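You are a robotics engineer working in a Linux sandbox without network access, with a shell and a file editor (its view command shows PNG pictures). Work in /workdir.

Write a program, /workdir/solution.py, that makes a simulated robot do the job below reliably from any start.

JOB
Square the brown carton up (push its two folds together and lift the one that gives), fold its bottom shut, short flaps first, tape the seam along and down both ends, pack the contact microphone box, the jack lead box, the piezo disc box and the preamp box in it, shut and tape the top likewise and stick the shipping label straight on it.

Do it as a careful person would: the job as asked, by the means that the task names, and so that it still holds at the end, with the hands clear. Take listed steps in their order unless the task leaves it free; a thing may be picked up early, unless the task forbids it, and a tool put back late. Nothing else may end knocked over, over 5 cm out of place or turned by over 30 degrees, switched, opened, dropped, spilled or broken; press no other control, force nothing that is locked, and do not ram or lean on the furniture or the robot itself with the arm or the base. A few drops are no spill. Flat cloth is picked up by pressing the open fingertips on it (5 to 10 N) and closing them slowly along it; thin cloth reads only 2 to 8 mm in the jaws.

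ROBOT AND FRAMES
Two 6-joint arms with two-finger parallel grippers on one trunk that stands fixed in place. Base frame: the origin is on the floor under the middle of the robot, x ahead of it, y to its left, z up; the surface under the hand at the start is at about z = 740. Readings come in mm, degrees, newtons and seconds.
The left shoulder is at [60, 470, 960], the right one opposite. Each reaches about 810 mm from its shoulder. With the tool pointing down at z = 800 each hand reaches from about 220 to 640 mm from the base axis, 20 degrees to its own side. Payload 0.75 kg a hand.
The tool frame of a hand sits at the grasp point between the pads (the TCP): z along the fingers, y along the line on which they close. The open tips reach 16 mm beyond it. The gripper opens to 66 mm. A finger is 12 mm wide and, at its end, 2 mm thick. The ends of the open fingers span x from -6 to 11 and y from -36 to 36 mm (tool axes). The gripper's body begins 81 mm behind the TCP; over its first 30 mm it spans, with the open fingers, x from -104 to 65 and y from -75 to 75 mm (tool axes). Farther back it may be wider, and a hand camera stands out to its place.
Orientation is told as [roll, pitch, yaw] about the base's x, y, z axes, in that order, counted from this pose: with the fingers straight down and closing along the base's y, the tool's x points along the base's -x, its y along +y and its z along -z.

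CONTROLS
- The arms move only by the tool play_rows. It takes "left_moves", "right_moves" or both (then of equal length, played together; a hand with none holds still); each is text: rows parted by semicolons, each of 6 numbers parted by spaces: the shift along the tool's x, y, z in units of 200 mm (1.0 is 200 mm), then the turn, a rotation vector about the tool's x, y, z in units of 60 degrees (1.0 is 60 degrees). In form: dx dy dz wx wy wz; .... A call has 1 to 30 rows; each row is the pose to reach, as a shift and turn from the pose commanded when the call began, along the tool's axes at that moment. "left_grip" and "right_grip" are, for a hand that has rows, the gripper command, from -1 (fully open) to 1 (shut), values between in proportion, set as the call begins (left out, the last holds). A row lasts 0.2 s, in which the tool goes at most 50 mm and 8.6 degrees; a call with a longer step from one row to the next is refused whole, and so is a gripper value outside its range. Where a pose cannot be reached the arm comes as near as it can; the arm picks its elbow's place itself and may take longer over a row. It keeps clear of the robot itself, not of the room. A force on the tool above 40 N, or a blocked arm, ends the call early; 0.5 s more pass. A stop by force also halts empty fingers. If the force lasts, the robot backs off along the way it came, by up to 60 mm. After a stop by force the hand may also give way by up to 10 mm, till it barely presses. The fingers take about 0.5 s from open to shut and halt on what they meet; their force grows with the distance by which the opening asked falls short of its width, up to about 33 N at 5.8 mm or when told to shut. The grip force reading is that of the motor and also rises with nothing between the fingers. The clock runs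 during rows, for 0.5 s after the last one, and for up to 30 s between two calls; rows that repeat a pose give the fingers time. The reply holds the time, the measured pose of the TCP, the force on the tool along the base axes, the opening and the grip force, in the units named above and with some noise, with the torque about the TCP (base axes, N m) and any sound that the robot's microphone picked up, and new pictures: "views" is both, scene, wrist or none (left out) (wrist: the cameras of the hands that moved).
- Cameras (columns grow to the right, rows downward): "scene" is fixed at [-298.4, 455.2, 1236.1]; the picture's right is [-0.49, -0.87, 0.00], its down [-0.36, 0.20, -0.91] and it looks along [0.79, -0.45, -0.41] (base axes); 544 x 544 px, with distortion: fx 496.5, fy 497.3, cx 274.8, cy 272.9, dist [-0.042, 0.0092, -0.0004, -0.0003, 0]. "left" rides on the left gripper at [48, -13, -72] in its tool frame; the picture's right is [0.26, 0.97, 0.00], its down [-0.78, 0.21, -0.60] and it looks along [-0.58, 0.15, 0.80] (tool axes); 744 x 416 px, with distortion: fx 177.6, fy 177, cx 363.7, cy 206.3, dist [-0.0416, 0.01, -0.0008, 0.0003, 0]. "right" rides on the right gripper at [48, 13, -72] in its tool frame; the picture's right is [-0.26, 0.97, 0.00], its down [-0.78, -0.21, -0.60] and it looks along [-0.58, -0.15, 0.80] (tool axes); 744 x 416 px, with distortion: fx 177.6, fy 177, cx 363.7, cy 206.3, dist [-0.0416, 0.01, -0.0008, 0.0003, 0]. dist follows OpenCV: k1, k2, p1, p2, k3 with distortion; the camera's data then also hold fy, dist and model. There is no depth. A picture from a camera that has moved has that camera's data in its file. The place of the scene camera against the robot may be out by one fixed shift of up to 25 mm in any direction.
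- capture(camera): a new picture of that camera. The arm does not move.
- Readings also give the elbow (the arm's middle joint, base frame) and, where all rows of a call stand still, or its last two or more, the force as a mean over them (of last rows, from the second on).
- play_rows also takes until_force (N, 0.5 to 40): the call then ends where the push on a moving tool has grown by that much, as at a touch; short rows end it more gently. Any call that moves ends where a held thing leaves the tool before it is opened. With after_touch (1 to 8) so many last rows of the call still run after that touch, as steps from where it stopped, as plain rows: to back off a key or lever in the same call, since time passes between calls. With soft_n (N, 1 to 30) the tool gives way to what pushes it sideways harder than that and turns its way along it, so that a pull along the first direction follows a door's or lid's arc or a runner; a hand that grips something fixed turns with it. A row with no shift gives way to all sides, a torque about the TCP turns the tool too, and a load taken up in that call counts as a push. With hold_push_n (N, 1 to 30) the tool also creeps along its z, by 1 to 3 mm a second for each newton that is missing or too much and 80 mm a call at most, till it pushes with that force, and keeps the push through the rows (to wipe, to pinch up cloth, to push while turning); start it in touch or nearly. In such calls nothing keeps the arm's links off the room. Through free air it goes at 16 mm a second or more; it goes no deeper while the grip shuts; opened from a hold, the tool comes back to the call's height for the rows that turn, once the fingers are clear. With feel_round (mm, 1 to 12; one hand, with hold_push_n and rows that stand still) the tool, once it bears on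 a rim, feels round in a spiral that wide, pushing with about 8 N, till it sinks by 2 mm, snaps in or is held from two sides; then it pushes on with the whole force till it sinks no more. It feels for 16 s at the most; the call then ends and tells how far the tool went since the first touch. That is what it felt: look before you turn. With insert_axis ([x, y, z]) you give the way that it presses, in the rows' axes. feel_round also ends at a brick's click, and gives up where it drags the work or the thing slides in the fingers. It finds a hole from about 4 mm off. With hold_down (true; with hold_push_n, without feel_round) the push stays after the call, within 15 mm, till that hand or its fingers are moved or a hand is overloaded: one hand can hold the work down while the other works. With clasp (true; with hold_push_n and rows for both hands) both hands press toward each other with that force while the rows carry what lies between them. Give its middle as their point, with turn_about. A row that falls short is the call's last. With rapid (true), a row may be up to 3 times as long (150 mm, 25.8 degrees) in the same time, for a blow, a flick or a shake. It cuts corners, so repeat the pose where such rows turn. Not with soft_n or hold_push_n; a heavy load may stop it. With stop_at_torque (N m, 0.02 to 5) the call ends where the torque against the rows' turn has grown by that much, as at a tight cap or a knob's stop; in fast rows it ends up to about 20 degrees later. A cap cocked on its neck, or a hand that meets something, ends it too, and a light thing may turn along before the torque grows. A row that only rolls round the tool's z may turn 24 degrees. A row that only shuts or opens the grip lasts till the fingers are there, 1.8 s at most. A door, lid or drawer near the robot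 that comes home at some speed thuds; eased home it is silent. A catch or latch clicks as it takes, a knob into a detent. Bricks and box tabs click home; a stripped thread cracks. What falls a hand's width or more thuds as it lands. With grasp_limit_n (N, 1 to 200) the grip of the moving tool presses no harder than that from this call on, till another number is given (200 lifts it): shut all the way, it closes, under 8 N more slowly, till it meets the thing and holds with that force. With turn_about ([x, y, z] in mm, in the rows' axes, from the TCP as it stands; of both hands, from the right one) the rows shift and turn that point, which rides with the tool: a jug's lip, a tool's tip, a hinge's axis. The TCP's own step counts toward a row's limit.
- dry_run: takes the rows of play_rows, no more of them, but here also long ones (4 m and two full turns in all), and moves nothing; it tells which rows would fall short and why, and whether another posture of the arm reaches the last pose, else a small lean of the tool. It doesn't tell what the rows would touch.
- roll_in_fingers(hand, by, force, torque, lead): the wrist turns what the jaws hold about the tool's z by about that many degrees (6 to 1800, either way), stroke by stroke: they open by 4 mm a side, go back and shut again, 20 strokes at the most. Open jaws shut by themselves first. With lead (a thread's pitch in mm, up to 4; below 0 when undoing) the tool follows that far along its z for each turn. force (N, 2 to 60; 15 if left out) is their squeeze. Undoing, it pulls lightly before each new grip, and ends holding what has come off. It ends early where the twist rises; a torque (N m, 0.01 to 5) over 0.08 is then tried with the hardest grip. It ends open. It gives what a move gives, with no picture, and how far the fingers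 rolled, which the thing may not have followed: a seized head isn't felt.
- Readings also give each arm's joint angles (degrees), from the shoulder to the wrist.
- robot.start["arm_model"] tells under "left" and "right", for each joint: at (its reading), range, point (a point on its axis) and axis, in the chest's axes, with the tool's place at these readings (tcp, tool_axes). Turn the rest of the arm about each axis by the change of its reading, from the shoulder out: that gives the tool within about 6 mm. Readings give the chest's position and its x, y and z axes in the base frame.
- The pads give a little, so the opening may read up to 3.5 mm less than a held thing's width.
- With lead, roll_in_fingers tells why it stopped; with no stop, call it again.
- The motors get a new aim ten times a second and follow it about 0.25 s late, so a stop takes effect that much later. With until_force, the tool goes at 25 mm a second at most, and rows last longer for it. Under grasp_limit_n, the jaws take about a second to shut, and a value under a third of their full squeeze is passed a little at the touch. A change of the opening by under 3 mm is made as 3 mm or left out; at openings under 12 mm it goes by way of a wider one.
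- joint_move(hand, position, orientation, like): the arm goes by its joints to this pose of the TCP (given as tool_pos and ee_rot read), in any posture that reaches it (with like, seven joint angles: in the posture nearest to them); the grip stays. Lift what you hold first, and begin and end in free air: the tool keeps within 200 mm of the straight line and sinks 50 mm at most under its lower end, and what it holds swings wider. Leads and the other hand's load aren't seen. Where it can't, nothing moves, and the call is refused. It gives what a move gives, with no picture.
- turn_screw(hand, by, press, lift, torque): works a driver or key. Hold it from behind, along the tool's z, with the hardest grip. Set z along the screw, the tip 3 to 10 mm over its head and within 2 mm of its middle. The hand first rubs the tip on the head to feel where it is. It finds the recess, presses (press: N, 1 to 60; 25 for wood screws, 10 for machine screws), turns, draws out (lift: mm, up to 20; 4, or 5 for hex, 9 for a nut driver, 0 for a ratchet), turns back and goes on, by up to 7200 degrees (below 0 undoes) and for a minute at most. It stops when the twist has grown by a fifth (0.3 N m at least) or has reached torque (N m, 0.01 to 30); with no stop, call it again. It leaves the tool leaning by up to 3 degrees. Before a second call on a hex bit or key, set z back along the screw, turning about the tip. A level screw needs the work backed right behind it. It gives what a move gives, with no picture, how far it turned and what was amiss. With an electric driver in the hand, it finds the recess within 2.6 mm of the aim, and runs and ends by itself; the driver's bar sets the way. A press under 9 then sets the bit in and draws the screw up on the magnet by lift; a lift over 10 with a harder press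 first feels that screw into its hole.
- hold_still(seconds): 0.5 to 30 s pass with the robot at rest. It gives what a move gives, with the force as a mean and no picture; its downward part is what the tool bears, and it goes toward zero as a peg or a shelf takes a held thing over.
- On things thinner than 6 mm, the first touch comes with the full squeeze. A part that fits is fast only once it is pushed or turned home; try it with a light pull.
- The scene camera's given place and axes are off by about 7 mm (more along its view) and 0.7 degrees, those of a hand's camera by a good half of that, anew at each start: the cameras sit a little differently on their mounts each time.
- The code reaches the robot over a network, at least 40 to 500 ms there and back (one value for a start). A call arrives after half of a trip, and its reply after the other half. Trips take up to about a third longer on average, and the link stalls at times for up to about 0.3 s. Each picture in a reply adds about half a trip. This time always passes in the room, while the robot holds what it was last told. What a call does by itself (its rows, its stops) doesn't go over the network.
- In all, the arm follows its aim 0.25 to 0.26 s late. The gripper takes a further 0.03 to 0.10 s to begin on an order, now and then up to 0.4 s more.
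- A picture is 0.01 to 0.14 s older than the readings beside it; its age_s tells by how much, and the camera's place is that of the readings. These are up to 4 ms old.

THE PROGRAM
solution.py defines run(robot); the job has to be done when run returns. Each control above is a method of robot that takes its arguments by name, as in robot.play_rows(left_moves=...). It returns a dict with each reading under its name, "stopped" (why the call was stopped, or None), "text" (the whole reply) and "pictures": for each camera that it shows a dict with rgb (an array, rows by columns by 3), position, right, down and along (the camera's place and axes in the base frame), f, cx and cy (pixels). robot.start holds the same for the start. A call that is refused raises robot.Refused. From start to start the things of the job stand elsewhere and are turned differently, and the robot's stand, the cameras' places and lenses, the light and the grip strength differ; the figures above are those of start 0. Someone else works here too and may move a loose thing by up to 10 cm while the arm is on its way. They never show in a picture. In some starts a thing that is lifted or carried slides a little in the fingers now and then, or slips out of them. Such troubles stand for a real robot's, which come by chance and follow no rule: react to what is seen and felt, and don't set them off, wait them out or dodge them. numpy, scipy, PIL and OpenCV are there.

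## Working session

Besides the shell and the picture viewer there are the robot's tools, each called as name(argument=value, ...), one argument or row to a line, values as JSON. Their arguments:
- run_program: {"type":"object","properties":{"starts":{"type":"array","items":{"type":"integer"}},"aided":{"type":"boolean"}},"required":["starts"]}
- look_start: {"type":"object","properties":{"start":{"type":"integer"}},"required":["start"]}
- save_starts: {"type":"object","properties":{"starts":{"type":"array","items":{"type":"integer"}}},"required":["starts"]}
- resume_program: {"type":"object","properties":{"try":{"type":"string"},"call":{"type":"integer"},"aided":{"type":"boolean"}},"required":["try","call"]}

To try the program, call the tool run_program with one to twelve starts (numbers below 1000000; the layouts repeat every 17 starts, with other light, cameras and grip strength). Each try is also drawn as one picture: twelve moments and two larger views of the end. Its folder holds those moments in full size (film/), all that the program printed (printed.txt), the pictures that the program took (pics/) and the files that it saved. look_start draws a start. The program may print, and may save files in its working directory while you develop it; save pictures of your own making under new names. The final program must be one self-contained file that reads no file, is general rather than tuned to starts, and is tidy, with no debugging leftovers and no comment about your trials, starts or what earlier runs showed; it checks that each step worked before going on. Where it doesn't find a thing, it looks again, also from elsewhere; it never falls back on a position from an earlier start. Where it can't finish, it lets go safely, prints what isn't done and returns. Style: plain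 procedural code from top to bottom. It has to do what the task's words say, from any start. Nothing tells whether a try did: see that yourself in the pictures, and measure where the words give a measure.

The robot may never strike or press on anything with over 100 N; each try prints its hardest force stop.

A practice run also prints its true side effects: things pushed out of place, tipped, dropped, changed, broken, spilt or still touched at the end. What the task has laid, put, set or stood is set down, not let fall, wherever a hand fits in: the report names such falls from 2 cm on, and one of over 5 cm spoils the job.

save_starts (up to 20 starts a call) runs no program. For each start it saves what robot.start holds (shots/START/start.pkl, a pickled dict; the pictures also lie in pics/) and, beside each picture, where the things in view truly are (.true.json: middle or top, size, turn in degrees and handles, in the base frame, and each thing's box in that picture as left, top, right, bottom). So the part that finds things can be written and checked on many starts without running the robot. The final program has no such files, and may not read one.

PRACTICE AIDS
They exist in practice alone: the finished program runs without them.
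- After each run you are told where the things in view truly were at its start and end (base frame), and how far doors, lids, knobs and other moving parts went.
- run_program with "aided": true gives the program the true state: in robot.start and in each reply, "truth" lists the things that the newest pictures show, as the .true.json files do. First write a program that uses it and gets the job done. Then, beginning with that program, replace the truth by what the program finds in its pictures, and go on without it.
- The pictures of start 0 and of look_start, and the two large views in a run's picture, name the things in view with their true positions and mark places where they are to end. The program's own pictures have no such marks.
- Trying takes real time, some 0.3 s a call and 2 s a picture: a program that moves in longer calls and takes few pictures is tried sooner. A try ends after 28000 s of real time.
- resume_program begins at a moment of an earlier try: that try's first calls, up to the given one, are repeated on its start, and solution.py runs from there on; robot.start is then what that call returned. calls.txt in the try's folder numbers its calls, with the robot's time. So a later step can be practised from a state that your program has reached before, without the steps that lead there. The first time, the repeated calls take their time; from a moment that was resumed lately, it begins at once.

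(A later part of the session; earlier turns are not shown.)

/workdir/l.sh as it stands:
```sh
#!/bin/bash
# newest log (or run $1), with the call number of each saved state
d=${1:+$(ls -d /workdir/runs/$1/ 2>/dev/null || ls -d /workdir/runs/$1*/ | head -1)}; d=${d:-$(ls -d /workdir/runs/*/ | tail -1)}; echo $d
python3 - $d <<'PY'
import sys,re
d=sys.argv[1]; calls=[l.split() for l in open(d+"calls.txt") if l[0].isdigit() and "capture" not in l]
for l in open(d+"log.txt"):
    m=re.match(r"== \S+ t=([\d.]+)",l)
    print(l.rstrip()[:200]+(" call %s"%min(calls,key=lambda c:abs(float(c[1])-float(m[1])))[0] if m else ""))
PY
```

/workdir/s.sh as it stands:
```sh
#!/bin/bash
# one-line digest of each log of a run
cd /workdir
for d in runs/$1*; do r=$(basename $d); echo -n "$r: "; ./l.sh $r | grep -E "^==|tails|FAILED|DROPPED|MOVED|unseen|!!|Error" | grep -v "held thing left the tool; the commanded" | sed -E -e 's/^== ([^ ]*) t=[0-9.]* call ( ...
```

run_program(
  starts=[215,212,216,217,218,219,220,232],
  aided=true,
)

```text
start 215: the program ran to its end; ended at 1154 s after 683 calls; force stops 0; side effects: none; picture: runs/107_start215/film.png
truly, at the start (base frame, mm): brown carton middle [425.0, -15.0, 742.0], turned -90.0 degrees; contact microphone box middle [569.0, 289.0, 767.0], turned 34.0 degrees; brown carton inside top [382.0, -15.0, 818.0], turned -90.0 degrees; jack lead box middle [399.0, 316.0, 765.0], turned -99.0 degrees; piezo disc box middle [532.0, 163.0, 763.0], turned 10.0 degrees; preamp box middle [399.0, 230.0, 766.0], turned -67.0 degrees; shipping label middle [428.0, -527.0, 815.0], turned -97.0 degrees; order board middle [452.0, 248.0, 744.0], turned -81.0 degrees; brown carton left bottom flap middle [342.0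, 15.0, 748.0], turned to 0.0 degrees (shut 90.0, open 0.0); brown carton left wall middle [425.0, 15.0, 748.0], turned to 2.0 degrees (shut 90.0, open 0.0); brown carton front bottom flap middle [338.0, -15.0, 742.0], turned to 0.0 degrees (shut 90.0, open 0.0); brown carton left top flap middle [507.0, 15.0, 748.0], turned to 0.0 degrees (shut 90.0, open 0.0); brown carton back bottom flap middle [338.0, -165.0, 751.0], turned to 0.0 degrees (shut 90.0, open 0.0); brown carton front top flap middle [511.0, -15.0, 742.0], turned to 0.0 degrees (shut 90.0, open 0.0); brown carton back wall middle [425.0, -165.0, 751.0], turned to 178.0 degrees (shut 90.0, open 0.0); brown carton back top flap middle [511.0, -165.0, 751.0], turned to 0.0 degrees (shut 90.0, open 0.0)
truly, at the end (base frame, mm): brown carton middle [424.0, 20.0, 790.0], turned -41.0 degrees; shipping label middle [354.0, -66.0, 840.0], turned 50.0 degrees; red tape gun middle [440.0, -368.0, 769.0], turned 9.0 degrees; order board middle [452.0, 248.0, 744.0], turned -81.0 degrees; brown carton back top flap middle [351.0, -70.0, 838.0], turned to 90.4 degrees (shut 90.0, open 0.0); brown carton right top flap middle [426.0, -85.0, 832.0], turned to 93.6 degrees (shut 90.0, open 0.0); brown carton back wall middle [326.0, -98.0, 790.0], turned to 91.6 degrees (shut 90.0, open 0.0); label feeder middle [453.0, -530.0, 777.0], turned -97.0 degrees; brown carton right wall middle [455.0, -110.0, 790.0], turned to 88.4 degrees (shut 90.0, open 0.0); brown carton left top flap middle [324.0, 7.0, 831.0], turned to 95.3 degrees (shut 90.0, open 0.0); brown carton left wall middle [295.0, 31.0, 790.0], turned to 88.4 degrees (shut 90.0, open 0.0); brown carton front top flap middle [399.0, -9.0, 838.0], turned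 to 90.5 degrees (shut 90.0, open 0.0); brown carton left bottom flap middle [324.0, 7.0, 745.0], turned to 89.7 degrees (shut 90.0, open 0.0)
truly, parts that move: brown carton left bottom flap turns from 90 (shut) to 0 (open) degrees: 0 at the start, -0.3 to 147.8 on the way, 89.7 at the end; brown carton left wall turns from 90 (shut) to 0 (open) degrees: 2 at the start, 2 to 135 on the way, 88.4 at the end; brown carton front bottom flap turns from 90 (shut) to 0 (open) degrees: 0 at the start, -1.4 to 90.4 on the way, 90.1 at the end; brown carton left top flap turns from 90 (shut) to 0 (open) degrees: 0 at the start, -1.4 to 157.5 on the way, 95.3 at the end; brown carton back bottom flap turns from 90 (shut) to 0 (open) degrees: 0 at the start, -23.2 to 90.4 on the way, 90.1 at the end; brown carton front top flap turns from 90 (shut) to 0 (open) degrees: 0 at the start, -50.8 to 90.6 on the way, 90.5 at the end; brown carton back wall turns from 90 (shut) to 0 (open) degrees: 178 at the start, 45 to 178 on the way, 91.6 at the end; brown carton back top flap turns from 90 (shut) to 0 (open) degrees: 0 at the start, -53 to 90.5 on the way, 90.4 at the end
The carton is packed, taped and labelled.

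start 212: the program ran to its end; ended at 1279 s after 693 calls; force stops 0; side effects: none; picture: runs/107_start212/film.png
truly, at the start (base frame, mm): brown carton middle [425.0, 85.0, 742.0], turned -90.0 degrees; contact microphone box middle [528.0, 354.0, 767.0], turned 68.0 degrees; brown carton inside top [382.0, 85.0, 818.0], turned -90.0 degrees; jack lead box middle [383.0, 460.0, 765.0], turned 69.0 degrees; piezo disc box middle [608.0, 440.0, 759.0], turned 90.0 degrees; preamp box middle [375.0, 281.0, 766.0], turned -155.0 degrees; shipping label middle [420.0, -433.0, 815.0], turned -94.0 degrees; brown carton back bottom flap middle [338.0, -65.0, 751.0], turned to 0.0 degrees (shut 90.0, open 0.0); brown carton back wall middle [425.0, -65.0, 751.0], turned to 178.0 degrees (shut 90.0, open 0.0); brown carton right bottom flap middle [342.0, -95.0, 744.0], turned to -0.0 degrees (shut 90.0, open 0.0); brown carton front bottom flap middle [338.0, 85.0, 742.0], turned to 0.0 degrees (shut 90.0, open 0.0); brown carton left bottom flap middle [342.0, 115.0, 748.0], turned to 0.0 degrees (shut 90.0, open 0.0); brown carton left wall middle [425.0, 115.0, 748.0], turned to 2.0 degrees (shut 90.0, open 0.0); brown carton back top flap middle [511.0, -65.0, 751.0], turned to 0.0 degrees (shut 90.0, open 0.0); brown carton front top flap middle [511.0, 85.0, 742.0], turned to 0.0 degrees (shut 90.0, open 0.0); brown carton left top flap middle [507.0, 115.0, 748.0], turned to 0.0 degrees (shut 90.0, open 0.0)
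truly, at the end (base frame, mm): brown carton middle [426.0, 15.0, 790.0], turned -40.0 degrees; shipping label middle [349.0, -66.0, 840.0], turned 50.0 degrees; red tape gun middle [431.0, -273.0, 769.0], turned 6.0 degrees; label feeder middle [446.0, -435.0, 777.0], turned -94.0 degrees; order board middle [443.0, 350.0, 744.0], turned -103.0 degrees; brown carton back top flap middle [348.0, -71.0, 838.0], turned to 90.5 degrees (shut 90.0, open 0.0); brown carton right top flap middle [428.0, -86.0, 830.0], turned to 95.7 degrees (shut 90.0, open 0.0); brown carton back wall middle [324.0, -100.0, 790.0], turned to 88.5 degrees (shut 90.0, open 0.0); brown carton right wall middle [456.0, -112.0, 790.0], turned to 91.5 degrees (shut 90.0, open 0.0); brown carton front top flap middle [401.0, -14.0, 838.0], turned to 90.5 degrees (shut 90.0, open 0.0); brown carton back bottom flap middle [348.0, -71.0, 742.0], turned to 90.0 degrees (shut 90.0, open 0.0); brown carton left top flap middle [321.0, 1.0, 831.0], turned to 95.0 degrees (shut 90.0, open 0.0); brown carton left wall middle [293.0, 26.0, 790.0], turned to 91.5 degrees (shut 90.0, open 0.0); brown carton front bottom flap middle [401.0, -14.0, 742.0], turned to 90.0 degrees (shut 90.0, open 0.0)
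truly, parts that move: brown carton back bottom flap turns from 90 (shut) to 0 (open) degrees: 0 at the start, -22.9 to 90.5 on the way, 90 at the end; brown carton back wall turns from 90 (shut) to 0 (open) degrees: 178 at the start, 45 to 178 on the way, 88.5 at the end; brown carton right bottom flap turns from 90 (shut) to 0 (open) degrees: -0 at the start, -0.4 to 153.7 on the way, 89.7 at the end; brown carton front bottom flap turns from 90 (shut) to 0 (open) degrees: 0 at the start, -1.5 to 90.5 on the way, 90 at the end; brown carton left bottom flap turns from 90 (shut) to 0 (open) degrees: 0 at the start, 0 to 154.2 on the way, 89.8 at the end; brown carton left wall turns from 90 (shut) to 0 (open) degrees: 2 at the start, 2 to 135 on the way, 91.5 at the end; brown carton back top flap turns from 90 (shut) to 0 (open) degrees: 0 at the start, -54.3 to 90.6 on the way, 90.5 at the end; brown carton front top flap turns from 90 (shut) to 0 (open) degrees: 0 at the start, -54.1 to 90.6 on the way, 90.5 at the end
The carton is packed, taped and labelled.

start 216: the program ran to its end; ended at 1471 s after 711 calls; force stops 0; side effects: none; picture: runs/107_start216/film.png
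truly, at the start (base frame, mm): brown carton middle [425.0, 35.0, 742.0], turned -90.0 degrees; contact microphone box middle [587.0, 382.0, 766.0], turned 121.0 degrees; brown carton inside top [382.0, 35.0, 818.0], turned -90.0 degrees; jack lead box middle [401.0, 325.0, 765.0], turned 145.0 degrees; piezo disc box middle [305.0, 425.0, 761.0], turned -165.0 degrees; preamp box middle [281.0, 212.0, 763.0], turned 18.0 degrees; shipping label middle [451.0, -479.0, 815.0], turned -102.0 degrees; brown carton back bottom flap middle [338.0, -115.0, 751.0], turned to 0.0 degrees (shut 90.0, open 0.0); brown carton front bottom flap middle [338.0, 35.0, 742.0], turned to 0.0 degrees (shut 90.0, open 0.0); brown carton back wall middle [425.0, -115.0, 751.0], turned to 178.0 degrees (shut 90.0, open 0.0); brown carton left bottom flap middle [342.0, 65.0, 748.0], turned to 0.0 degrees (shut 90.0, open 0.0); brown carton left wall middle [425.0, 65.0, 748.0], turned to 2.0 degrees (shut 90.0, open 0.0); brown carton back top flap middle [511.0, -115.0, 751.0], turned to 0.0 degrees (shut 90.0, open 0.0); brown carton front top flap middle [511.0, 35.0, 742.0], turned to 0.0 degrees (shut 90.0, open 0.0); brown carton left top flap middle [507.0, 65.0, 748.0], turned to 0.0 degrees (shut 90.0, open 0.0); order board middle [433.0, 324.0, 744.0], turned -86.0 degrees
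truly, at the end (base frame, mm): brown carton middle [429.0, 25.0, 790.0], turned -40.0 degrees; shipping label middle [362.0, -64.0, 840.0], turned 50.0 degrees; red tape gun middle [433.0, -311.0, 769.0], turned 4.0 degrees; order board middle [433.0, 324.0, 744.0], turned -86.0 degrees; label feeder middle [476.0, -485.0, 777.0], turned -102.0 degrees; brown carton back top flap middle [353.0, -62.0, 838.0], turned to 90.4 degrees (shut 90.0, open 0.0); brown carton right top flap middle [432.0, -76.0, 833.0], turned to 92.3 degrees (shut 90.0, open 0.0); brown carton back wall middle [329.0, -91.0, 790.0], turned to 88.9 degrees (shut 90.0, open 0.0); brown carton right wall middle [461.0, -101.0, 790.0], turned to 91.1 degrees (shut 90.0, open 0.0); brown carton left top flap middle [326.0, 10.0, 832.0], turned to 92.8 degrees (shut 90.0, open 0.0); brown carton left wall middle [297.0, 35.0, 790.0], turned to 91.1 degrees (shut 90.0, open 0.0); brown carton front top flap middle [405.0, -4.0, 838.0], turned to 90.4 degrees (shut 90.0, open 0.0)
truly, parts that move: brown carton back bottom flap turns from 90 (shut) to 0 (open) degrees: 0 at the start, -16.9 to 90.4 on the way, 90 at the end; brown carton front bottom flap turns from 90 (shut) to 0 (open) degrees: 0 at the start, -0.9 to 90.4 on the way, 90 at the end; brown carton back wall turns from 90 (shut) to 0 (open) degrees: 178 at the start, 45 to 178 on the way, 88.9 at the end; brown carton left bottom flap turns from 90 (shut) to 0 (open) degrees: 0 at the start, 0 to 151.1 on the way, 89.8 at the end; brown carton left wall turns from 90 (shut) to 0 (open) degrees: 2 at the start, 2 to 135 on the way, 91.1 at the end; brown carton back top flap turns from 90 (shut) to 0 (open) degrees: 0 at the start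, -52.5 to 90.5 on the way, 90.4 at the end; brown carton front top flap turns from 90 (shut) to 0 (open) degrees: 0 at the start, -52.4 to 90.4 on the way, 90.4 at the end; brown carton left top flap turns from 90 (shut) to 0 (open) degrees: 0 at the start, -2.1 to 154.3 on the way, 92.8 at the end
The carton is packed, taped and labelled.

start 217: the program ran to its end; ended at 1262 s after 767 calls; force stops 0; side effects: none; picture: runs/107_start217/film.png
truly, at the start (base frame, mm): brown carton middle [425.0, 85.0, 742.0], turned -90.0 degrees; contact microphone box middle [609.0, 284.0, 767.0], turned 5.0 degrees; brown carton inside top [382.0, 85.0, 818.0], turned -90.0 degrees; jack lead box middle [379.0, 378.0, 765.0], turned 148.0 degrees; piezo disc box middle [323.0, 247.0, 763.0], turned 35.0 degrees; preamp box middle [450.0, 279.0, 766.0], turned 130.0 degrees; shipping label middle [400.0, -435.0, 815.0], turned -88.0 degrees; order board middle [464.0, 328.0, 744.0], turned -88.0 degrees; brown carton back bottom flap middle [338.0, -65.0, 751.0], turned to 0.0 degrees (shut 90.0, open 0.0); brown carton front bottom flap middle [338.0, 85.0, 742.0], turned to 0.0 degrees (shut 90.0, open 0.0); brown carton back wall middle [425.0, -65.0, 751.0], turned to 178.0 degrees (shut 90.0, open 0.0); brown carton left bottom flap middle [342.0, 115.0, 748.0], turned to 0.0 degrees (shut 90.0, open 0.0); brown carton left wall middle [425.0, 115.0, 748.0], turned to 2.0 degrees (shut 90.0, open 0.0); brown carton left top flap middle [507.0, 115.0, 748.0], turned to 0.0 degrees (shut 90.0, open 0.0); brown carton front top flap middle [511.0, 85.0, 742.0], turned to 0.0 degrees (shut 90.0, open 0.0); brown carton back top flap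 middle [511.0, -65.0, 751.0], turned to 0.0 degrees (shut 90.0, open 0.0)
truly, at the end (base frame, mm): brown carton middle [421.0, 16.0, 790.0], turned -41.0 degrees; shipping label middle [351.0, -68.0, 840.0], turned 50.0 degrees; label feeder middle [426.0, -435.0, 777.0], turned -88.0 degrees; red tape gun middle [430.0, -265.0, 769.0], turned 7.0 degrees; order board middle [464.0, 327.0, 744.0], turned -88.0 degrees; brown carton back top flap middle [344.0, -70.0, 838.0], turned to 90.3 degrees (shut 90.0, open 0.0); brown carton right top flap middle [423.0, -86.0, 834.0], turned to 90.6 degrees (shut 90.0, open 0.0); brown carton back wall middle [319.0, -99.0, 790.0], turned to 89.0 degrees (shut 90.0, open 0.0); brown carton right wall middle [451.0, -111.0, 790.0], turned to 91.0 degrees (shut 90.0, open 0.0); brown carton front top flap middle [397.0, -13.0, 838.0], turned to 90.3 degrees (shut 90.0, open 0.0); brown carton left top flap middle [318.0, 2.0, 834.0], turned to 90.3 degrees (shut 90.0, open 0.0); brown carton left wall middle [289.0, 28.0, 790.0], turned to 91.0 degrees (shut 90.0, open 0.0)
truly, parts that move: brown carton back bottom flap turns from 90 (shut) to 0 (open) degrees: 0 at the start, -11.9 to 90.4 on the way, 90.1 at the end; brown carton front bottom flap turns from 90 (shut) to 0 (open) degrees: 0 at the start, -1.5 to 90.4 on the way, 90.1 at the end; brown carton back wall turns from 90 (shut) to 0 (open) degrees: 178 at the start, 45 to 178 on the way, 89 at the end; brown carton left bottom flap turns from 90 (shut) to 0 (open) degrees: 0 at the start, -0.2 to 149.5 on the way, 89.9 at the end; brown carton left wall turns from 90 (shut) to 0 (open) degrees: 2 at the start, 2 to 135 on the way, 91 at the end; brown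 carton left top flap turns from 90 (shut) to 0 (open) degrees: 0 at the start, -1.9 to 150.9 on the way, 90.3 at the end; brown carton front top flap turns from 90 (shut) to 0 (open) degrees: 0 at the start, -54.2 to 90.4 on the way, 90.3 at the end; brown carton back top flap turns from 90 (shut) to 0 (open) degrees: 0 at the start, -53.9 to 90.4 on the way, 90.3 at the end
the tape gun is held up
The carton is packed, taped and labelled.

start 218: the program ran to its end; ended at 1674 s after 819 calls; force stops 0; side effects: none; picture: runs/107_start218/film.png
truly, at the start (base frame, mm): brown carton middle [425.0, 85.0, 742.0], turned -90.0 degrees; contact microphone box middle [599.0, 438.0, 765.0], turned 136.0 degrees; brown carton inside top [382.0, 85.0, 818.0], turned -90.0 degrees; jack lead box middle [570.0, 285.0, 765.0], turned -16.0 degrees; piezo disc box middle [475.0, 304.0, 763.0], turned 5.0 degrees; preamp box middle [481.0, 421.0, 766.0], turned 64.0 degrees; shipping label middle [453.0, -422.0, 815.0], turned -91.0 degrees; brown carton back bottom flap middle [338.0, -65.0, 751.0], turned to 0.0 degrees (shut 90.0, open 0.0); brown carton front bottom flap middle [338.0, 85.0, 742.0], turned to 0.0 degrees (shut 90.0, open 0.0); brown carton back wall middle [425.0, -65.0, 751.0], turned to 178.0 degrees (shut 90.0, open 0.0); order board middle [444.0, 350.0, 744.0], turned -85.0 degrees; brown carton left bottom flap middle [342.0, 115.0, 748.0], turned to 0.0 degrees (shut 90.0, open 0.0); brown carton left wall middle [425.0, 115.0, 748.0], turned to 2.0 degrees (shut 90.0, open 0.0); brown carton left top flap middle [507.0, 115.0, 748.0], turned to 0.0 degrees (shut 90.0, open 0.0); brown carton back top flap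 middle [511.0, -65.0, 751.0], turned to 0.0 degrees (shut 90.0, open 0.0); brown carton front top flap middle [511.0, 85.0, 742.0], turned to 0.0 degrees (shut 90.0, open 0.0)
truly, at the end (base frame, mm): brown carton middle [430.0, 26.0, 790.0], turned -40.0 degrees; shipping label middle [357.0, -59.0, 840.0], turned 51.0 degrees; red tape gun middle [444.0, -259.0, 769.0], turned 6.0 degrees; order board middle [444.0, 350.0, 744.0], turned -85.0 degrees; label feeder middle [479.0, -422.0, 777.0], turned -91.0 degrees; brown carton back top flap middle [355.0, -62.0, 838.0], turned to 90.5 degrees (shut 90.0, open 0.0); brown carton right top flap middle [433.0, -77.0, 832.0], turned to 93.4 degrees (shut 90.0, open 0.0); brown carton back wall middle [330.0, -91.0, 790.0], turned to 89.7 degrees (shut 90.0, open 0.0); brown carton right wall middle [462.0, -101.0, 790.0], turned to 90.3 degrees (shut 90.0, open 0.0); brown carton front top flap middle [405.0, -3.0, 838.0], turned to 90.5 degrees (shut 90.0, open 0.0); brown carton left top flap middle [327.0, 11.0, 831.0], turned to 94.1 degrees (shut 90.0, open 0.0); brown carton left wall middle [298.0, 36.0, 790.0], turned to 90.3 degrees (shut 90.0, open 0.0)
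truly, parts that move: brown carton back bottom flap turns from 90 (shut) to 0 (open) degrees: 0 at the start, -14.7 to 90.4 on the way, 90.1 at the end; brown carton front bottom flap turns from 90 (shut) to 0 (open) degrees: 0 at the start, -0.6 to 90.4 on the way, 90 at the end; brown carton back wall turns from 90 (shut) to 0 (open) degrees: 178 at the start, 45 to 178 on the way, 89.7 at the end; brown carton left bottom flap turns from 90 (shut) to 0 (open) degrees: 0 at the start, -0.4 to 150.9 on the way, 89.8 at the end; brown carton left wall turns from 90 (shut) to 0 (open) degrees: 2 at the start, 2 to 135 on the way, 90.3 at the end; brown carton left top flap turns from 90 (shut) to 0 (open) degrees: 0 at the start, -1.8 to 155.7 on the way, 94.1 at the end; brown carton back top flap turns from 90 (shut) to 0 (open) degrees: 0 at the start, -52.5 to 90.6 on the way, 90.5 at the end; brown carton front top flap turns from 90 (shut) to 0 (open) degrees: 0 at the start, -55.4 to 90.6 on the way, 90.5 at the end
the tape gun is held up
The carton is packed, taped and labelled.

start 219: the program ran to its end; ended at 1311 s after 689 calls; force stops 0; side effects: none; picture: runs/107_start219/film.png
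truly, at the start (base frame, mm): brown carton middle [424.0, 85.0, 742.0], turned -90.0 degrees; contact microphone box middle [559.0, 308.0, 767.0], turned -7.0 degrees; brown carton inside top [382.0, 85.0, 818.0], turned -90.0 degrees; jack lead box middle [363.0, 453.0, 762.0], turned -106.0 degrees; piezo disc box middle [308.0, 236.0, 762.0], turned -81.0 degrees; preamp box middle [476.0, 384.0, 766.0], turned -85.0 degrees; shipping label middle [448.0, -426.0, 815.0], turned -98.0 degrees; brown carton back bottom flap middle [338.0, -65.0, 751.0], turned to 0.0 degrees (shut 90.0, open 0.0); order board middle [455.0, 337.0, 744.0], turned -85.0 degrees; brown carton back wall middle [425.0, -65.0, 751.0], turned to 178.0 degrees (shut 90.0, open 0.0); brown carton front bottom flap middle [338.0, 85.0, 742.0], turned to 0.0 degrees (shut 90.0, open 0.0); brown carton left bottom flap middle [342.0, 115.0, 748.0], turned to 0.0 degrees (shut 90.0, open 0.0); brown carton left wall middle [424.0, 115.0, 748.0], turned to 2.0 degrees (shut 90.0, open 0.0); brown carton back top flap middle [511.0, -65.0, 751.0], turned to 0.0 degrees (shut 90.0, open 0.0); brown carton front top flap middle [511.0, 85.0, 742.0], turned to 0.0 degrees (shut 90.0, open 0.0); brown carton left top flap middle [507.0, 115.0, 748.0], turned to 0.0 degrees (shut 90.0, open 0.0)
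truly, at the end (base frame, mm): brown carton middle [427.0, 16.0, 790.0], turned -40.0 degrees; shipping label middle [354.0, -67.0, 840.0], turned 50.0 degrees; order board middle [455.0, 337.0, 744.0], turned -85.0 degrees; red tape gun middle [448.0, -253.0, 769.0], turned 3.0 degrees; label feeder middle [474.0, -429.0, 777.0], turned -98.0 degrees; brown carton back top flap middle [350.0, -70.0, 838.0], turned to 90.3 degrees (shut 90.0, open 0.0); brown carton back wall middle [325.0, -100.0, 790.0], turned to 88.9 degrees (shut 90.0, open 0.0); brown carton right top flap middle [429.0, -86.0, 832.0], turned to 92.6 degrees (shut 90.0, open 0.0); brown carton right wall middle [457.0, -111.0, 790.0], turned to 91.1 degrees (shut 90.0, open 0.0); brown carton front top flap middle [402.0, -13.0, 838.0], turned to 90.4 degrees (shut 90.0, open 0.0); brown carton left top flap middle [323.0, 2.0, 834.0], turned to 90.9 degrees (shut 90.0, open 0.0); brown carton left wall middle [294.0, 27.0, 790.0], turned to 91.1 degrees (shut 90.0, open 0.0)
truly, parts that move: brown carton back bottom flap turns from 90 (shut) to 0 (open) degrees: 0 at the start, -21.9 to 90.4 on the way, 90.1 at the end; brown carton back wall turns from 90 (shut) to 0 (open) degrees: 178 at the start, 45 to 178 on the way, 88.9 at the end; brown carton front bottom flap turns from 90 (shut) to 0 (open) degrees: 0 at the start, 0 to 90.4 on the way, 90 at the end; brown carton left bottom flap turns from 90 (shut) to 0 (open) degrees: 0 at the start, -0.3 to 153.5 on the way, 89.8 at the end; brown carton left wall turns from 90 (shut) to 0 (open) degrees: 2 at the start, 2 to 135 on the way, 91.1 at the end; brown carton back top flap turns from 90 (shut) to 0 (open) degrees: 0 at the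 start, -53.2 to 90.4 on the way, 90.3 at the end; brown carton front top flap turns from 90 (shut) to 0 (open) degrees: 0 at the start, -53.7 to 90.5 on the way, 90.4 at the end; brown carton left top flap turns from 90 (shut) to 0 (open) degrees: 0 at the start, -1.6 to 152.7 on the way, 90.9 at the end
The carton is packed, taped and labelled.

start 220: the program ran to its end; ended at 1345 s after 721 calls; force stops 0; side effects: none; picture: runs/107_start220/film.png
truly, at the start (base frame, mm): brown carton middle [475.0, 35.0, 742.0], turned -90.0 degrees; contact microphone box middle [512.0, 381.0, 767.0], turned -77.0 degrees; brown carton inside top [432.0, 35.0, 818.0], turned -90.0 degrees; jack lead box middle [381.0, 328.0, 765.0], turned -28.0 degrees; piezo disc box middle [637.0, 232.0, 761.0], turned 45.0 degrees; preamp box middle [499.0, 203.0, 764.0], turned 88.0 degrees; shipping label middle [454.0, -485.0, 815.0], turned -79.0 degrees; brown carton back bottom flap middle [388.0, -115.0, 751.0], turned to 0.0 degrees (shut 90.0, open 0.0); brown carton right bottom flap middle [392.0, -145.0, 744.0], turned to -0.0 degrees (shut 90.0, open 0.0); brown carton left bottom flap middle [392.0, 65.0, 748.0], turned to 0.0 degrees (shut 90.0, open 0.0); brown carton front bottom flap middle [388.0, 35.0, 742.0], turned to 0.0 degrees (shut 90.0, open 0.0); brown carton back wall middle [475.0, -115.0, 751.0], turned to 178.0 degrees (shut 90.0, open 0.0); brown carton left wall middle [475.0, 65.0, 748.0], turned to 2.0 degrees (shut 90.0, open 0.0); order board middle [502.0, 316.0, 744.0], turned -78.0 degrees; brown carton left top flap middle [557.0, 65.0, 748.0], turned to 0.0 degrees (shut 90.0, open 0.0); brown carton back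 top flap middle [561.0, -115.0, 751.0], turned to 0.0 degrees (shut 90.0, open 0.0)
truly, at the end (base frame, mm): brown carton middle [423.0, 21.0, 790.0], turned -41.0 degrees; shipping label middle [350.0, -62.0, 840.0], turned 48.0 degrees; red tape gun middle [476.0, -325.0, 769.0], turned 5.0 degrees; label feeder middle [480.0, -480.0, 777.0], turned -79.0 degrees; order board middle [502.0, 316.0, 744.0], turned -78.0 degrees; brown carton back top flap middle [349.0, -68.0, 838.0], turned to 90.5 degrees (shut 90.0, open 0.0); brown carton right top flap middle [426.0, -83.0, 832.0], turned to 93.5 degrees (shut 90.0, open 0.0); brown carton back wall middle [325.0, -97.0, 790.0], turned to 90.7 degrees (shut 90.0, open 0.0); brown carton right wall middle [455.0, -108.0, 790.0], turned to 89.3 degrees (shut 90.0, open 0.0); brown carton left top flap middle [322.0, 7.0, 831.0], turned to 95.4 degrees (shut 90.0, open 0.0); brown carton left wall middle [293.0, 31.0, 790.0], turned to 89.3 degrees (shut 90.0, open 0.0); brown carton front top flap middle [398.0, -8.0, 838.0], turned to 90.5 degrees (shut 90.0, open 0.0); brown carton front bottom flap middle [398.0, -8.0, 742.0], turned to 90.0 degrees (shut 90.0, open 0.0)
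truly, parts that move: brown carton back bottom flap turns from 90 (shut) to 0 (open) degrees: 0 at the start, -12.5 to 90.4 on the way, 90.1 at the end; brown carton right bottom flap turns from 90 (shut) to 0 (open) degrees: -0 at the start, -0 to 143.5 on the way, 89.7 at the end; brown carton left bottom flap turns from 90 (shut) to 0 (open) degrees: 0 at the start, -0.3 to 152 on the way, 89.8 at the end; brown carton front bottom flap turns from 90 (shut) to 0 (open) degrees: 0 at the start, -1.2 to 90.4 on the way, 90 at the end; brown carton back wall turns from 90 (shut) to 0 (open) degrees: 178 at the start, 45 to 178 on the way, 90.7 at the end; brown carton left wall turns from 90 (shut) to 0 (open) degrees: 2 at the start, 2 to 135 on the way, 89.3 at the end; brown carton left top flap turns from 90 (shut) to 0 (open) degrees: 0 at the start, -1.5 to 158.3 on the way, 95.4 at the end; brown carton back top flap turns from 90 (shut) to 0 (open) degrees: 0 at the start, -53.9 to 90.7 on the way, 90.5 at the end
The carton is packed, taped and labelled.

start 232: the program ran to its end; ended at 1405 s after 728 calls; force stops 0; side effects: none; picture: runs/107_start232/film.png
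truly, at the start (base frame, mm): brown carton middle [425.0, -15.0, 742.0], turned -90.0 degrees; contact microphone box middle [569.0, 289.0, 767.0], turned 34.0 degrees; brown carton inside top [382.0, -15.0, 818.0], turned -90.0 degrees; jack lead box middle [399.0, 316.0, 765.0], turned -99.0 degrees; piezo disc box middle [532.0, 164.0, 763.0], turned 10.0 degrees; preamp box middle [399.0, 230.0, 766.0], turned -67.0 degrees; shipping label middle [428.0, -527.0, 815.0], turned -97.0 degrees; brown carton back bottom flap middle [338.0, -165.0, 751.0], turned to 0.0 degrees (shut 90.0, open 0.0); brown carton back wall middle [425.0, -165.0, 751.0], turned to 178.0 degrees (shut 90.0, open 0.0); brown carton front bottom flap middle [338.0, -15.0, 742.0], turned to 0.0 degrees (shut 90.0, open 0.0); brown carton left bottom flap middle [342.0, 15.0, 748.0], turned to 0.0 degrees (shut 90.0, open 0.0); brown carton left wall middle [424.0, 15.0, 748.0], turned to 2.0 degrees (shut 90.0, open 0.0); brown carton back top flap middle [511.0, -165.0, 751.0], turned to 0.0 degrees (shut 90.0, open 0.0); brown carton front top flap middle [511.0, -15.0, 742.0], turned to 0.0 degrees (shut 90.0, open 0.0); brown carton left top flap middle [507.0, 15.0, 748.0], turned to 0.0 degrees (shut 90.0, open 0.0); order board middle [452.0, 249.0, 744.0], turned -81.0 degrees
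truly, at the end (base frame, mm): brown carton middle [424.0, 19.0, 790.0], turned -39.0 degrees; shipping label middle [353.0, -69.0, 840.0], turned 52.0 degrees; red tape gun middle [438.0, -367.0, 769.0], turned 7.0 degrees; order board middle [452.0, 249.0, 744.0], turned -81.0 degrees; brown carton back top flap middle [347.0, -67.0, 838.0], turned to 90.5 degrees (shut 90.0, open 0.0); brown carton right top flap middle [428.0, -81.0, 833.0], turned to 91.7 degrees (shut 90.0, open 0.0); brown carton back wall middle [323.0, -97.0, 790.0], turned to 88.1 degrees (shut 90.0, open 0.0); label feeder middle [454.0, -529.0, 777.0], turned -97.0 degrees; brown carton right wall middle [457.0, -106.0, 790.0], turned to 91.9 degrees (shut 90.0, open 0.0); brown carton front top flap middle [400.0, -10.0, 838.0], turned to 90.3 degrees (shut 90.0, open 0.0); brown carton left top flap middle [319.0, 4.0, 830.0], turned to 96.9 degrees (shut 90.0, open 0.0); brown carton left wall middle [291.0, 29.0, 790.0], turned to 91.9 degrees (shut 90.0, open 0.0); brown carton back bottom flap middle [347.0, -67.0, 742.0], turned to 90.0 degrees (shut 90.0, open 0.0)
truly, parts that move: brown carton back bottom flap turns from 90 (shut) to 0 (open) degrees: 0 at the start, -15.4 to 90.5 on the way, 90 at the end; brown carton back wall turns from 90 (shut) to 0 (open) degrees: 178 at the start, 45 to 178 on the way, 88.1 at the end; brown carton front bottom flap turns from 90 (shut) to 0 (open) degrees: 0 at the start, -1.5 to 90.5 on the way, 90.1 at the end; brown carton left bottom flap turns from 90 (shut) to 0 (open) degrees: 0 at the start, -1.4 to 157.3 on the way, 89.8 at the end; brown carton left wall turns from 90 (shut) to 0 (open) degrees: 2 at the start, 2 to 135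 on the way, 91.9 at the end; brown carton back top flap turns from 90 (shut) to 0 (open) degrees: 0 at the start, -51.5 to 90.5 on the way, 90.5 at the end; brown carton front top flap turns from 90 (shut) to 0 (open) degrees: 0 at the start, -53.6 to 90.4 on the way, 90.3 at the end; brown carton left top flap turns from 90 (shut) to 0 (open) degrees: 0 at the start, -1.4 to 163.6 on the way, 96.9 at the end
The carton is packed, taped and labelled.
```

```bash
cd /workdir; ./s.sh 107 900; for r in runs/107*; do ./l.sh $(basename $r) | awk '/== s6/,/== s7/' | grep -E "room|see#.*(pie|pre)" | grep -A1 "room" | grep "see#" | cut -c1-100; done
```

```text
107_start212: s0:1 s1:53 spread:65 s2:85 s3:101 s4:118 shut:156 gun:172 taped:255 tails 1 0.71 tails -1 0.21 s5:273 flipped:292 s6:313 con:340 jac:367 pie:394 pre:420 s7:424 s8:460 shut+:493 gun+:506 taped+:587 tails 1 0.54 tails -1 0.20 s9:604 label:630 

107_start215: s0:1 s1:48 spread:64 s2:83 s3:98 s4:117 shut:153 gun:169 taped:245 tails 1 0.73 tails -1 0.09 s5:265 flipped:284 s6:304 con:331 jac:356 pie:387 pre:416 s7:420 s8:452 shut+:480 gun+:494 taped+:570 tails 1 0.45 tails -1 0.14 s9:588 label:617 

107_start216: s0:1 s1:50 spread:62 s2:81 s3:97 s4:133 shut:170 gun:181 taped:263 tails 1 0.72 tails -1 0.37 s5:280 flipped:296 s6:313 con:341 jac:366 pie:392 pre:424 s7:428 s8:456 shut+:496 DROPPED gun gun+:522 taped+:603 tails 1 0.48 tails -1 0.32 s9:620 label:646 

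107_start217: s0:1 s1:52 spread:67 s2:87 s3:103 s4:121 shut:158 gun:174 FAILED the tape gun is held up taped:253 shut+:274 gun+:283 taped+:362 tails 1 0.81 tails -1 0.09 s5:380 flipped:396 s6:414 con:446 jac:473 pie:499 pre:527 s7:531 s8:545 shut++:572 gun++:583 taped++:664 tails 1 0.52 tails -1 0.10 s9:679 label:703 

107_start218: s0:1 s1:49 spread:64 s2:84 s3:100 s4:121 shut:152 gun:167 taped:247 tails 1 0.72 tails -1 0.07 s5:266 flipped:285 s6:305 con:335 jac:365 pie:392 pre:423 s7:427 s8:460 shut+:494 gun+:509 FAILED the tape gun is held up taped+:602 shut++:621 gun++:636 taped++:712 tails 1 0.39 tails -1 0.12 s9:728 label:754 

107_start219: s0:1 s1:52 spread:65 s2:85 s3:101 s4:122 shut:160 gun:175 taped:254 tails 1 0.66 tails -1 0.28 s5:273 flipped:291 s6:312 con:345 jac:372 pie:400 pre:424 s7:428 s8:445 shut+:480 gun+:495 taped+:577 tails 1 0.48 tails -1 0.24 s9:595 label:625 

107_start220: s0:1 s1:48 spread:65 s2:85 MOVED [  1. -10.  -1.] MOVED [ 1. -9. -1.] s3:117 s4:137 shut:167 gun:182 taped:261 tails 1 0.71 tails -1 0.29 s5:280 flipped:299 s6:320 con:353 jac:380 pie:405 pre:438 s7:442 s8:477 shut+:510 gun+:525 taped+:610 tails 1 0.57 tails -1 0.25 s9:627 label:658 

107_start232: s0:1 s1:47 spread:65 s2:84 s3:101 s4:142 shut:172 gun:187 taped:270 tails 1 0.80 tails -1 0.12 s5:290 flipped:308 s6:328 con:355 jac:382 pie:415 pre:444 s7:448 s8:485 shut+:517 gun+:534 taped+:616 tails 1 0.45 tails -1 0.17 s9:633 label:661 

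  see#111 piezo  0.92 [605,448,761] phi 1 tilt 9 || err [-3, 8, 2] yaw 1 tilt 10
  see#119 piezo  0.72 [410,-2,797] phi 50 tilt 3 || err [11, 12, 0] yaw 1 tilt 0
  see#129 preamp 0.87 [351,-70,796] phi -130 tilt 1 || err [4, 3, 0] yaw 1 tilt 0
  see#111 piezo  0.92 [537,164,762] phi -80 tilt 1 || err [5, 1, -1] yaw 0 tilt 0
  see#119 piezo  0.85 [399,-8,798] phi 50 tilt 1 || err [4, 2, 1] yaw 1 tilt 0
  see#129 preamp 0.85 [350,-65,797] phi 52 tilt 2 || err [5, 1, 1] yaw 2 tilt 0
  see#117 piezo  0.85 [305,423,766] phi -76 tilt 9 || err [0, -2, 5] yaw -1 tilt 12
  see#125 piezo  0.83 [405,1,800] phi 51 tilt 3 || err [6, 5, 3] yaw -1 tilt 0
  see#135 preamp 0.87 [351,-71,796] phi 54 tilt 2 || err [0, -3, 0] yaw 0 tilt 0
  see#131 piezo  0.91 [327,251,763] phi -53 tilt 4 || err [4, 4, 0] yaw 2 tilt 0
  see#139 piezo  0.71 [408,-5,795] phi 51 tilt 1 || err [9, 8, -2] yaw 1 tilt 0
  see#149 preamp 0.88 [355,-69,796] phi -128 tilt 3 || err [7, 4, 0] yaw 3 tilt 0
  see#111 piezo  0.78 [474,298,766] phi -84 tilt 2 || err [-1, -6, 3] yaw 1 tilt 0
  see#119 piezo  0.91 [410,-8,795] phi 52 tilt 2 || err [-1, -4, -2] yaw 0 tilt 0
  see#129 preamp 0.88 [355,-71,796] phi -127 tilt 3 || err [-4, -8, 0] yaw 2 tilt 0
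  see#111 piezo  0.92 [306,238,764] phi 10 tilt 15 || err [-2, 2, 2] yaw 1 tilt 15
  see#119 piezo  0.75 [406,-1,798] phi -129 tilt 1 || err [6, 10, 1] yaw 1 tilt 0
  see#129 preamp 0.88 [352,-71,794] phi -129 tilt 2 || err [1, 2, -2] yaw 1 tilt 0
  see#123 piezo  0.92 [643,233,760] phi -44 tilt 11 || err [6, 1, -1] yaw 1 tilt 11
  see#131 piezo  0.78 [400,-14,797] phi 48 tilt 3 || err [6, 1, 0] yaw -1 tilt 0
  see#141 preamp 0.87 [349,-73,796] phi -128 tilt 2 || err [5, 0, 0] yaw 1 tilt 0
  see#117 piezo  0.92 [537,164,764] phi -79 tilt 3 || err [5, 0, 1] yaw 1 tilt 0
  see#125 piezo  0.91 [407,-6,796] phi 51 tilt 0 || err [5, 3, -1] yaw -0 tilt 0
  see#135 preamp 0.87 [353,-67,796] phi 52 tilt 2 || err [3, -1, 0] yaw 2 tilt 0
```

```bash
cd /workdir; ./l.sh 107_start217 | awk '/== gun t/,/== taped t/' | cut -c1-170; echo; ./l.sh 107_start218 | awk '/== gun\+ t/,/== taped\+ t/' | cut -c1-170
```

```text
== gun t=349.8 call 174
  see#63 carton 0.96 [385,-29,866] phi 144 th 91 90/92/90/92 || [377,-35,864] yaw -36 tilt 90 phi 144 th 92 b 90/91/90/92 t ?/-1/?/?
  see#65 gun 0.81* [-1,1,-3] phi -1 tilt 89 || err [9, 7, 0] yaw 38 tilt 91
cant 0 grasp [-0.3 -0.5 -6.4] [158.   34.2  91.5]
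  -142 -50 -40 read [-142,1,-55] F [0,1,-1] w 21.8 true [-139,-7,-54] lean -40 tip -1 c [3,-9] L[-2,-2,0]
  see#66 carton 0.95 [385,-29,866] phi 144 th 91 90/92/90/92 || [377,-35,864] yaw -36 tilt 90 phi 144 th 92 b 90/91/90/92 t ?/-1/?/?
  -130 -50 -40 read [-130,-2,-55] F [-11,12,-8] w 21.8 true [-128,-10,-55] lean -40 tip -0 c [3,-9] L[-2,-2,0]
  -120 -50 -40 read [-112,-4,-50] F [-15,9,-7] w 23.1 true [-117,-12,-62] lean -35 tip -1 c [3,-9] L[-2,-2,0] r
  -120 -32 -38 read [-107,0,-29] F [-7,1,-11] w 23.7 true [-120,-8,-48] lean -30 tip -2 c [3,-9] L[-2,-2,0]
  -120 -12 -30 read [-104,1,-9] F [-14,11,-5] w 23.7 true [-119,-6,-24] lean -22 tip -2 c [3,-9] L[-2,-2,0] r
  -120  -6 -26 read [-102,2,-3] F [-7,9,-6] w 23.7 true [-118,-7,-17] lean -20 tip -1 c [3,-8] L[-2,-3,0]
  -116   9 -21 read [-107,1,11] F [-9,11,-3] w 22.9 true [-114,-5,3] lean -16 tip -3 c [3,-8] L[-2,-4,0]
  -116  12 -21 read [-106,0,13] F [-1,1,-9] w 22.6 true [-111,-7,5] lean -17 tip -2 c [3,-8] L[-2,-3,1]
  -116  16 -21 read [-102,0,16] F [-1,1,-10] w 21.8 true [-98,-2,13] lean -20 tip -4 c [3,-8] L[-2,-4,1]
  -103  14 -20 read [-96,-1,15] F [-7,9,1] w 21.8 true [-93,-3,11] lean -19 tip -4 c [4,-10] L[-2,-2,0] r
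   -80  14 -18 read [-78,-3,12] F [-6,8,5] w 22.1 true [-71,-7,12] lean -18 tip -3 c [3,-12] L[-2,1,0] r
  see#68 gun 0.53* [1,0,1] phi 0 tilt 92 || err [11, 6, 1] yaw 48 tilt 93
cant 0 grasp [-0.3 -0.5 -6.4] [158.   34.2  91.5]
   -55  14 -16 read [-55,-5,9] F [-5,9,5] w 22.6 true [-42,-15,11] lean -19 tip -0 c [3,-12] L[-2,1,0] r
   -30  14 -15 read [-31,0,8] F [-3,5,3] w 22.6 true [-17,-13,10] lean -17 tip 0 c [3,-12] L[-2,1,0] r
behind t=404.8 | l [410,38,930] off [1,2,3] F [2,0,22] w 65.5
  see#69 carton 0.95 [381,-32,866] phi 144 th 91 90/92/90/92 || [374,-38,864] yaw -36 tilt 90 phi 144 th 91 b 90/91/90/92 t 3/?/?/?
     5  14 -12 read [7,-2,8] F [-4,6,6] w 22.6 true [20,-14,10] lean -16 tip 0 c [2,-10] L[0,0,-3] r
    40  14  -5 read [42,0,9] F [-3,6,8] w 22.6 true [58,-11,11] lean -9 tip -0 c [2,-11] L[0,1,-2] r
    70  14  12 read [70,3,13] F [-2,-4,7] w 21.8 true [74,-10,11] lean 14 tip 0 c [3,-11] L[0,1,-3] r
  see#70 carton 0.81 [381,-34,866] phi 144 th 91 90/92/90/92 || [372,-40,864] yaw -36 tilt 90 phi 144 th 91 b 90/91/90/92 t 1/?/?/?
    92  14  28 read [78,0,12] F [-5,-5,2] w 21.8 true [79,-9,11] lean 32 tip 1 c [3,-11] L[0,2,-3]
   108  13  40 read [114,-2,8] F [-5,-7,-5] w 21.8 true [121,-14,1] lean 39 tip 1 c [3,-11] L[0,2,-2] r
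   118  -3  48 read [119,-3,-13] F [-7,-9,-5] w 21.8 true [123,-14,-15] lean 47 tip 1 c [3,-11] L[0,2,-3]
   122  -8  53 read [120,-3,-18] F [-5,-8,-4] w 21.8 true [123,-16,-20] lean 52 tip 0 c [3,-11] L[0,2,-3]
  see#71 carton 0.94 [380,-37,866] phi 144 th 91 90/92/90/92 || [372,-41,864] yaw -36 tilt 90 phi 144 th 91 b 90/91/90/92 t 0/?/?/?
   120 -12  57 read [105,-4,-19] F [-2,-8,-4] w 23.9 true [126,-23,-37] lean 49 tip 2 c [4,-7] L[0,2,-3] r
   120 -22  57 read [100,0,-25] F [8,3,-2] w 24.2 true [124,-27,-45] lean 50 tip 4 c [4,-7] L[0,2,-3]
   120 -32  57 read [97,0,-40] F [10,7,-5] w 24.7 true [125,-30,-62] lean 49 tip 5 c [4,-7] L[0,2,-3]
   120 -41  57 read [94,2,-46] F [12,9,-6] w 25.0 true [126,-32,-70] lean 47 tip 5 c [4,-7] L[0,2,-3]
   120 -50  57 read [93,3,-47] F [13,7,-5] w 25.2 true [127,-33,-72] lean 46 tip 5 c [4,-7] L[0,2,-3] snap
   120 -32  57 read [88,2,-30] F [7,2,-10] w 26.0 true [129,-34,-58] lean 42 tip 5 c [4,-7] L[0,2,-3]
   120 -14  57 read [85,4,-12] F [7,2,-12] w 26.8 true [131,-35,-45] lean 41 tip 6 c [4,-7] L[0,2,-3]
  FAILED the tape gun is held up
== taped t=432.2 call 253

== gun+ t=1115.0 call 509
  see#156 carton 0.92 [377,-37,790] phi 139 th 90 90/92/90/92 || [380,-34,790] yaw -40 tilt 90 phi 140 th 90 b ?/?/?/90 t 91/94/90/94
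  see#158 gun 0.79* [-0,-0,1] phi 0 tilt 92 || err [-3, -8, -2] yaw 46 tilt 93
cant 2 grasp [ 6.8  0.9 -8.8] [127.8  33.  133.3]
  -142 -50 -40 read [-138,-2,-51] F [8,-11,-3] w 21.8 true [-136,6,-49] lean -40 tip -1 c [0,3] L[-1,-1,-2]
  see#159 carton 0.91 [376,-36,790] phi 139 th 90 90/92/90/92 || [380,-34,790] yaw -40 tilt 90 phi 140 th 90 b ?/?/?/90 t 91/94/90/94
  -130 -50 -40 read [-130,0,-50] F [-12,12,-9] w 21.8 true [-128,7,-51] lean -39 tip -1 c [-1,2] L[-2,0,-3]
  -120 -50 -40 read [-115,-4,-50] F [-15,11,-7] w 22.9 true [-123,3,-60] lean -35 tip -1 c [-1,2] L[-2,0,-3] r
  -120 -32 -38 read [-110,0,-29] F [-14,10,-9] w 23.3 true [-122,6,-44] lean -32 tip -2 c [-1,2] L[-2,-1,-2] rsnap, r
  -120 -12 -30 read [-109,0,-8] F [-13,12,-6] w 23.3 true [-122,8,-21] lean -23 tip -2 c [-1,2] L[-2,0,-3] r
  -120  -6 -26 read [-108,4,-5] F [-11,13,-6] w 23.3 true [-123,11,-16] lean -19 tip -2 c [-1,2] L[-2,0,-3]
  -116   9 -21 read [-114,3,11] F [-9,12,-3] w 22.2 true [-112,9,9] lean -19 tip -2 c [-1,2] L[-2,0,-3]
  -114   9 -21 read [-113,2,11] F [-9,12,-3] w 21.8 true [-113,10,8] lean -19 tip -2 c [-1,2] L[-2,-1,-3]
  -110  10 -21 read [-113,2,11] F [-9,11,-3] w 21.8 true [-112,9,9] lean -19 tip -2 c [-1,2] L[-2,-1,-3]
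  -108  12 -21 read [-96,3,14] F [-7,13,-3] w 21.8 true [-95,9,13] lean -20 tip -2 c [-1,2] L[-2,-1,-3]
  -103  14 -20 read [-97,3,14] F [-6,12,0] w 21.8 true [-94,9,13] lean -19 tip -2 c [-1,2] L[-2,-1,-3]
   -80  14 -18 read [-80,1,13] F [-5,9,3] w 21.8 true [-74,5,13] lean -18 tip -2 c [-1,2] L[-2,-1,-2] r
  see#161 gun 0.78* [2,0,0] phi 0 tilt 92 || err [-1, -8, -2] yaw 48 tilt 92
cant 2 grasp [ 8.6  0.9 -7.4] [130.   33.  134.5]
   -55  14 -16 read [-56,-3,10] F [-4,9,3] w 21.8 true [-51,1,12] lean -16 tip -0 c [-1,2] L[-2,0,-3] r
   -30  14 -15 read [-29,-1,9] F [-5,9,4] w 21.8 true [-25,3,12] lean -15 tip -1 c [-1,2] L[-2,0,-3] r
behind t=1187.3 | l [410,19,857] off [2,-5,6] F [-1,1,21] w 65.9
  see#162 carton 0.94 [376,-34,790] phi 139 th 90 90/92/90/92 || [380,-34,790] yaw -40 tilt 90 phi 140 th 90 b ?/?/?/90 t 91/94/90/94
     5  14 -12 read [7,-2,9] F [-2,9,4] w 21.8 true [14,-1,12] lean -13 tip 0 c [-3,2] L[3,2,-6] rr
    40  14  -5 read [37,0,10] F [-2,0,1] w 22.2 true [43,-1,12] lean -5 tip -0 c [-3,2] L[1,2,-6] r
    70  14  12 read [66,4,12] F [-4,-7,4] w 21.8 true [72,1,13] lean 13 tip 0 c [-3,2] L[1,2,-6] rr
  see#163 carton 0.92 [376,-34,790] phi 139 th 90 90/92/90/92 || [380,-34,790] yaw -40 tilt 90 phi 140 th 90 b ?/?/90/90 t 91/94/91/94
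    92  14  28 read [84,2,11] F [-7,-8,0] w 21.8 true [86,0,13] lean 30 tip -0 c [-3,1] L[0,2,-6] r
   108  13  40 read [118,-3,2] F [-9,-12,-6] w 21.8 true [121,-6,4] lean 39 tip -0 c [-3,1] L[0,2,-6]
   118  -3  48 read [117,0,-9] F [-9,-8,-4] w 21.8 true [122,-1,-7] lean 47 tip -1 c [-3,1] L[-1,2,-6]
   122  -8  53 read [112,0,-14] F [-13,-14,-6] w 21.8 true [118,-1,-14] lean 52 tip -0 c [-3,1] L[0,2,-6]
  see#164 carton 0.94 [375,-33,790] phi 139 th 89 90/92/90/92 || [380,-34,790] yaw -40 tilt 90 phi 140 th 90 b ?/?/?/90 t 90/94/91/94
   120 -12  57 read [103,1,-18] F [-10,-14,-3] w 22.6 true [116,-1,-27] lean 53 tip -0 c [-4,1] L[0,2,-6] r
   120 -22  57 read [101,7,-36] F [22,17,-8] w 22.9 true [116,5,-46] lean 52 tip -1 c [-4,1] L[0,2,-6]
   120 -32  57 read [101,13,-36] F [18,16,-7] w 22.9 true [116,10,-46] lean 52 tip -1 c [-4,1] L[0,2,-6]
   120 -41  57 read [101,13,-38] F [18,17,-6] w 22.9 true [115,10,-48] lean 51 tip -1 c [-4,1] L[0,2,-6]
   120 -50  57 read [101,8,-45] F [-1,-3,-7] w 22.9 true [114,6,-54] lean 52 tip -1 c [-4,1] L[-1,2,-5]
   120 -32  57 read [100,10,-20] F [11,9,-8] w 22.9 true [116,8,-30] lean 51 tip -2 c [-4,1] L[0,1,-5]
   120 -14  57 read [98,6,-7] F [2,-1,-8] w 22.9 true [115,5,-18] lean 51 tip -1 c [-4,1] L[0,1,-5]
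   120 -23  57 read [98,2,-20] F [1,-2,-2] w 22.9 true [115,1,-32] lean 51 tip -0 c [-4,1] L[0,1,-6]
   120 -32  57 read [98,2,-30] F [5,-1,-2] w 22.9 true [115,1,-43] lean 51 tip -0 c [-4,1] L[0,1,-6]
   120 -41  57 read [98,3,-44] F [9,4,-1] w 23.3 true [116,0,-58] lean 51 tip 0 c [-4,1] L[0,1,-6] snap, r
   120 -50  57 read [98,3,-49] F [3,-2,-1] w 23.3 true [115,1,-62] lean 51 tip -0 c [-4,1] L[0,1,-6]
   120 -50  46 read [118,-13,-57] F [12,12,-7] w 23.3 true [138,-15,-66] lean 39 tip -1 c [-4,1] L[0,1,-6]
   122 -50  36 read [115,-26,-65] F [12,12,-5] w 22.9 true [135,-25,-72] lean 30 tip 0 c [-4,1] L[0,1,-6]
   150 -40  32 read [154,-24,-50] F [-5,-8,-5] w 22.9 true [173,-17,-55] lean 26 tip -1 c [-4,1] L[0,1,-5]
   150  39  15 read [144,-25,5] F [6,10,-5] w 22.9 true [167,-20,2] lean 11 tip 1 c [-4,1] L[-1,2,-5] snap
  FAILED the tape gun is held up
== taped+ t=1260.0 call 602
```

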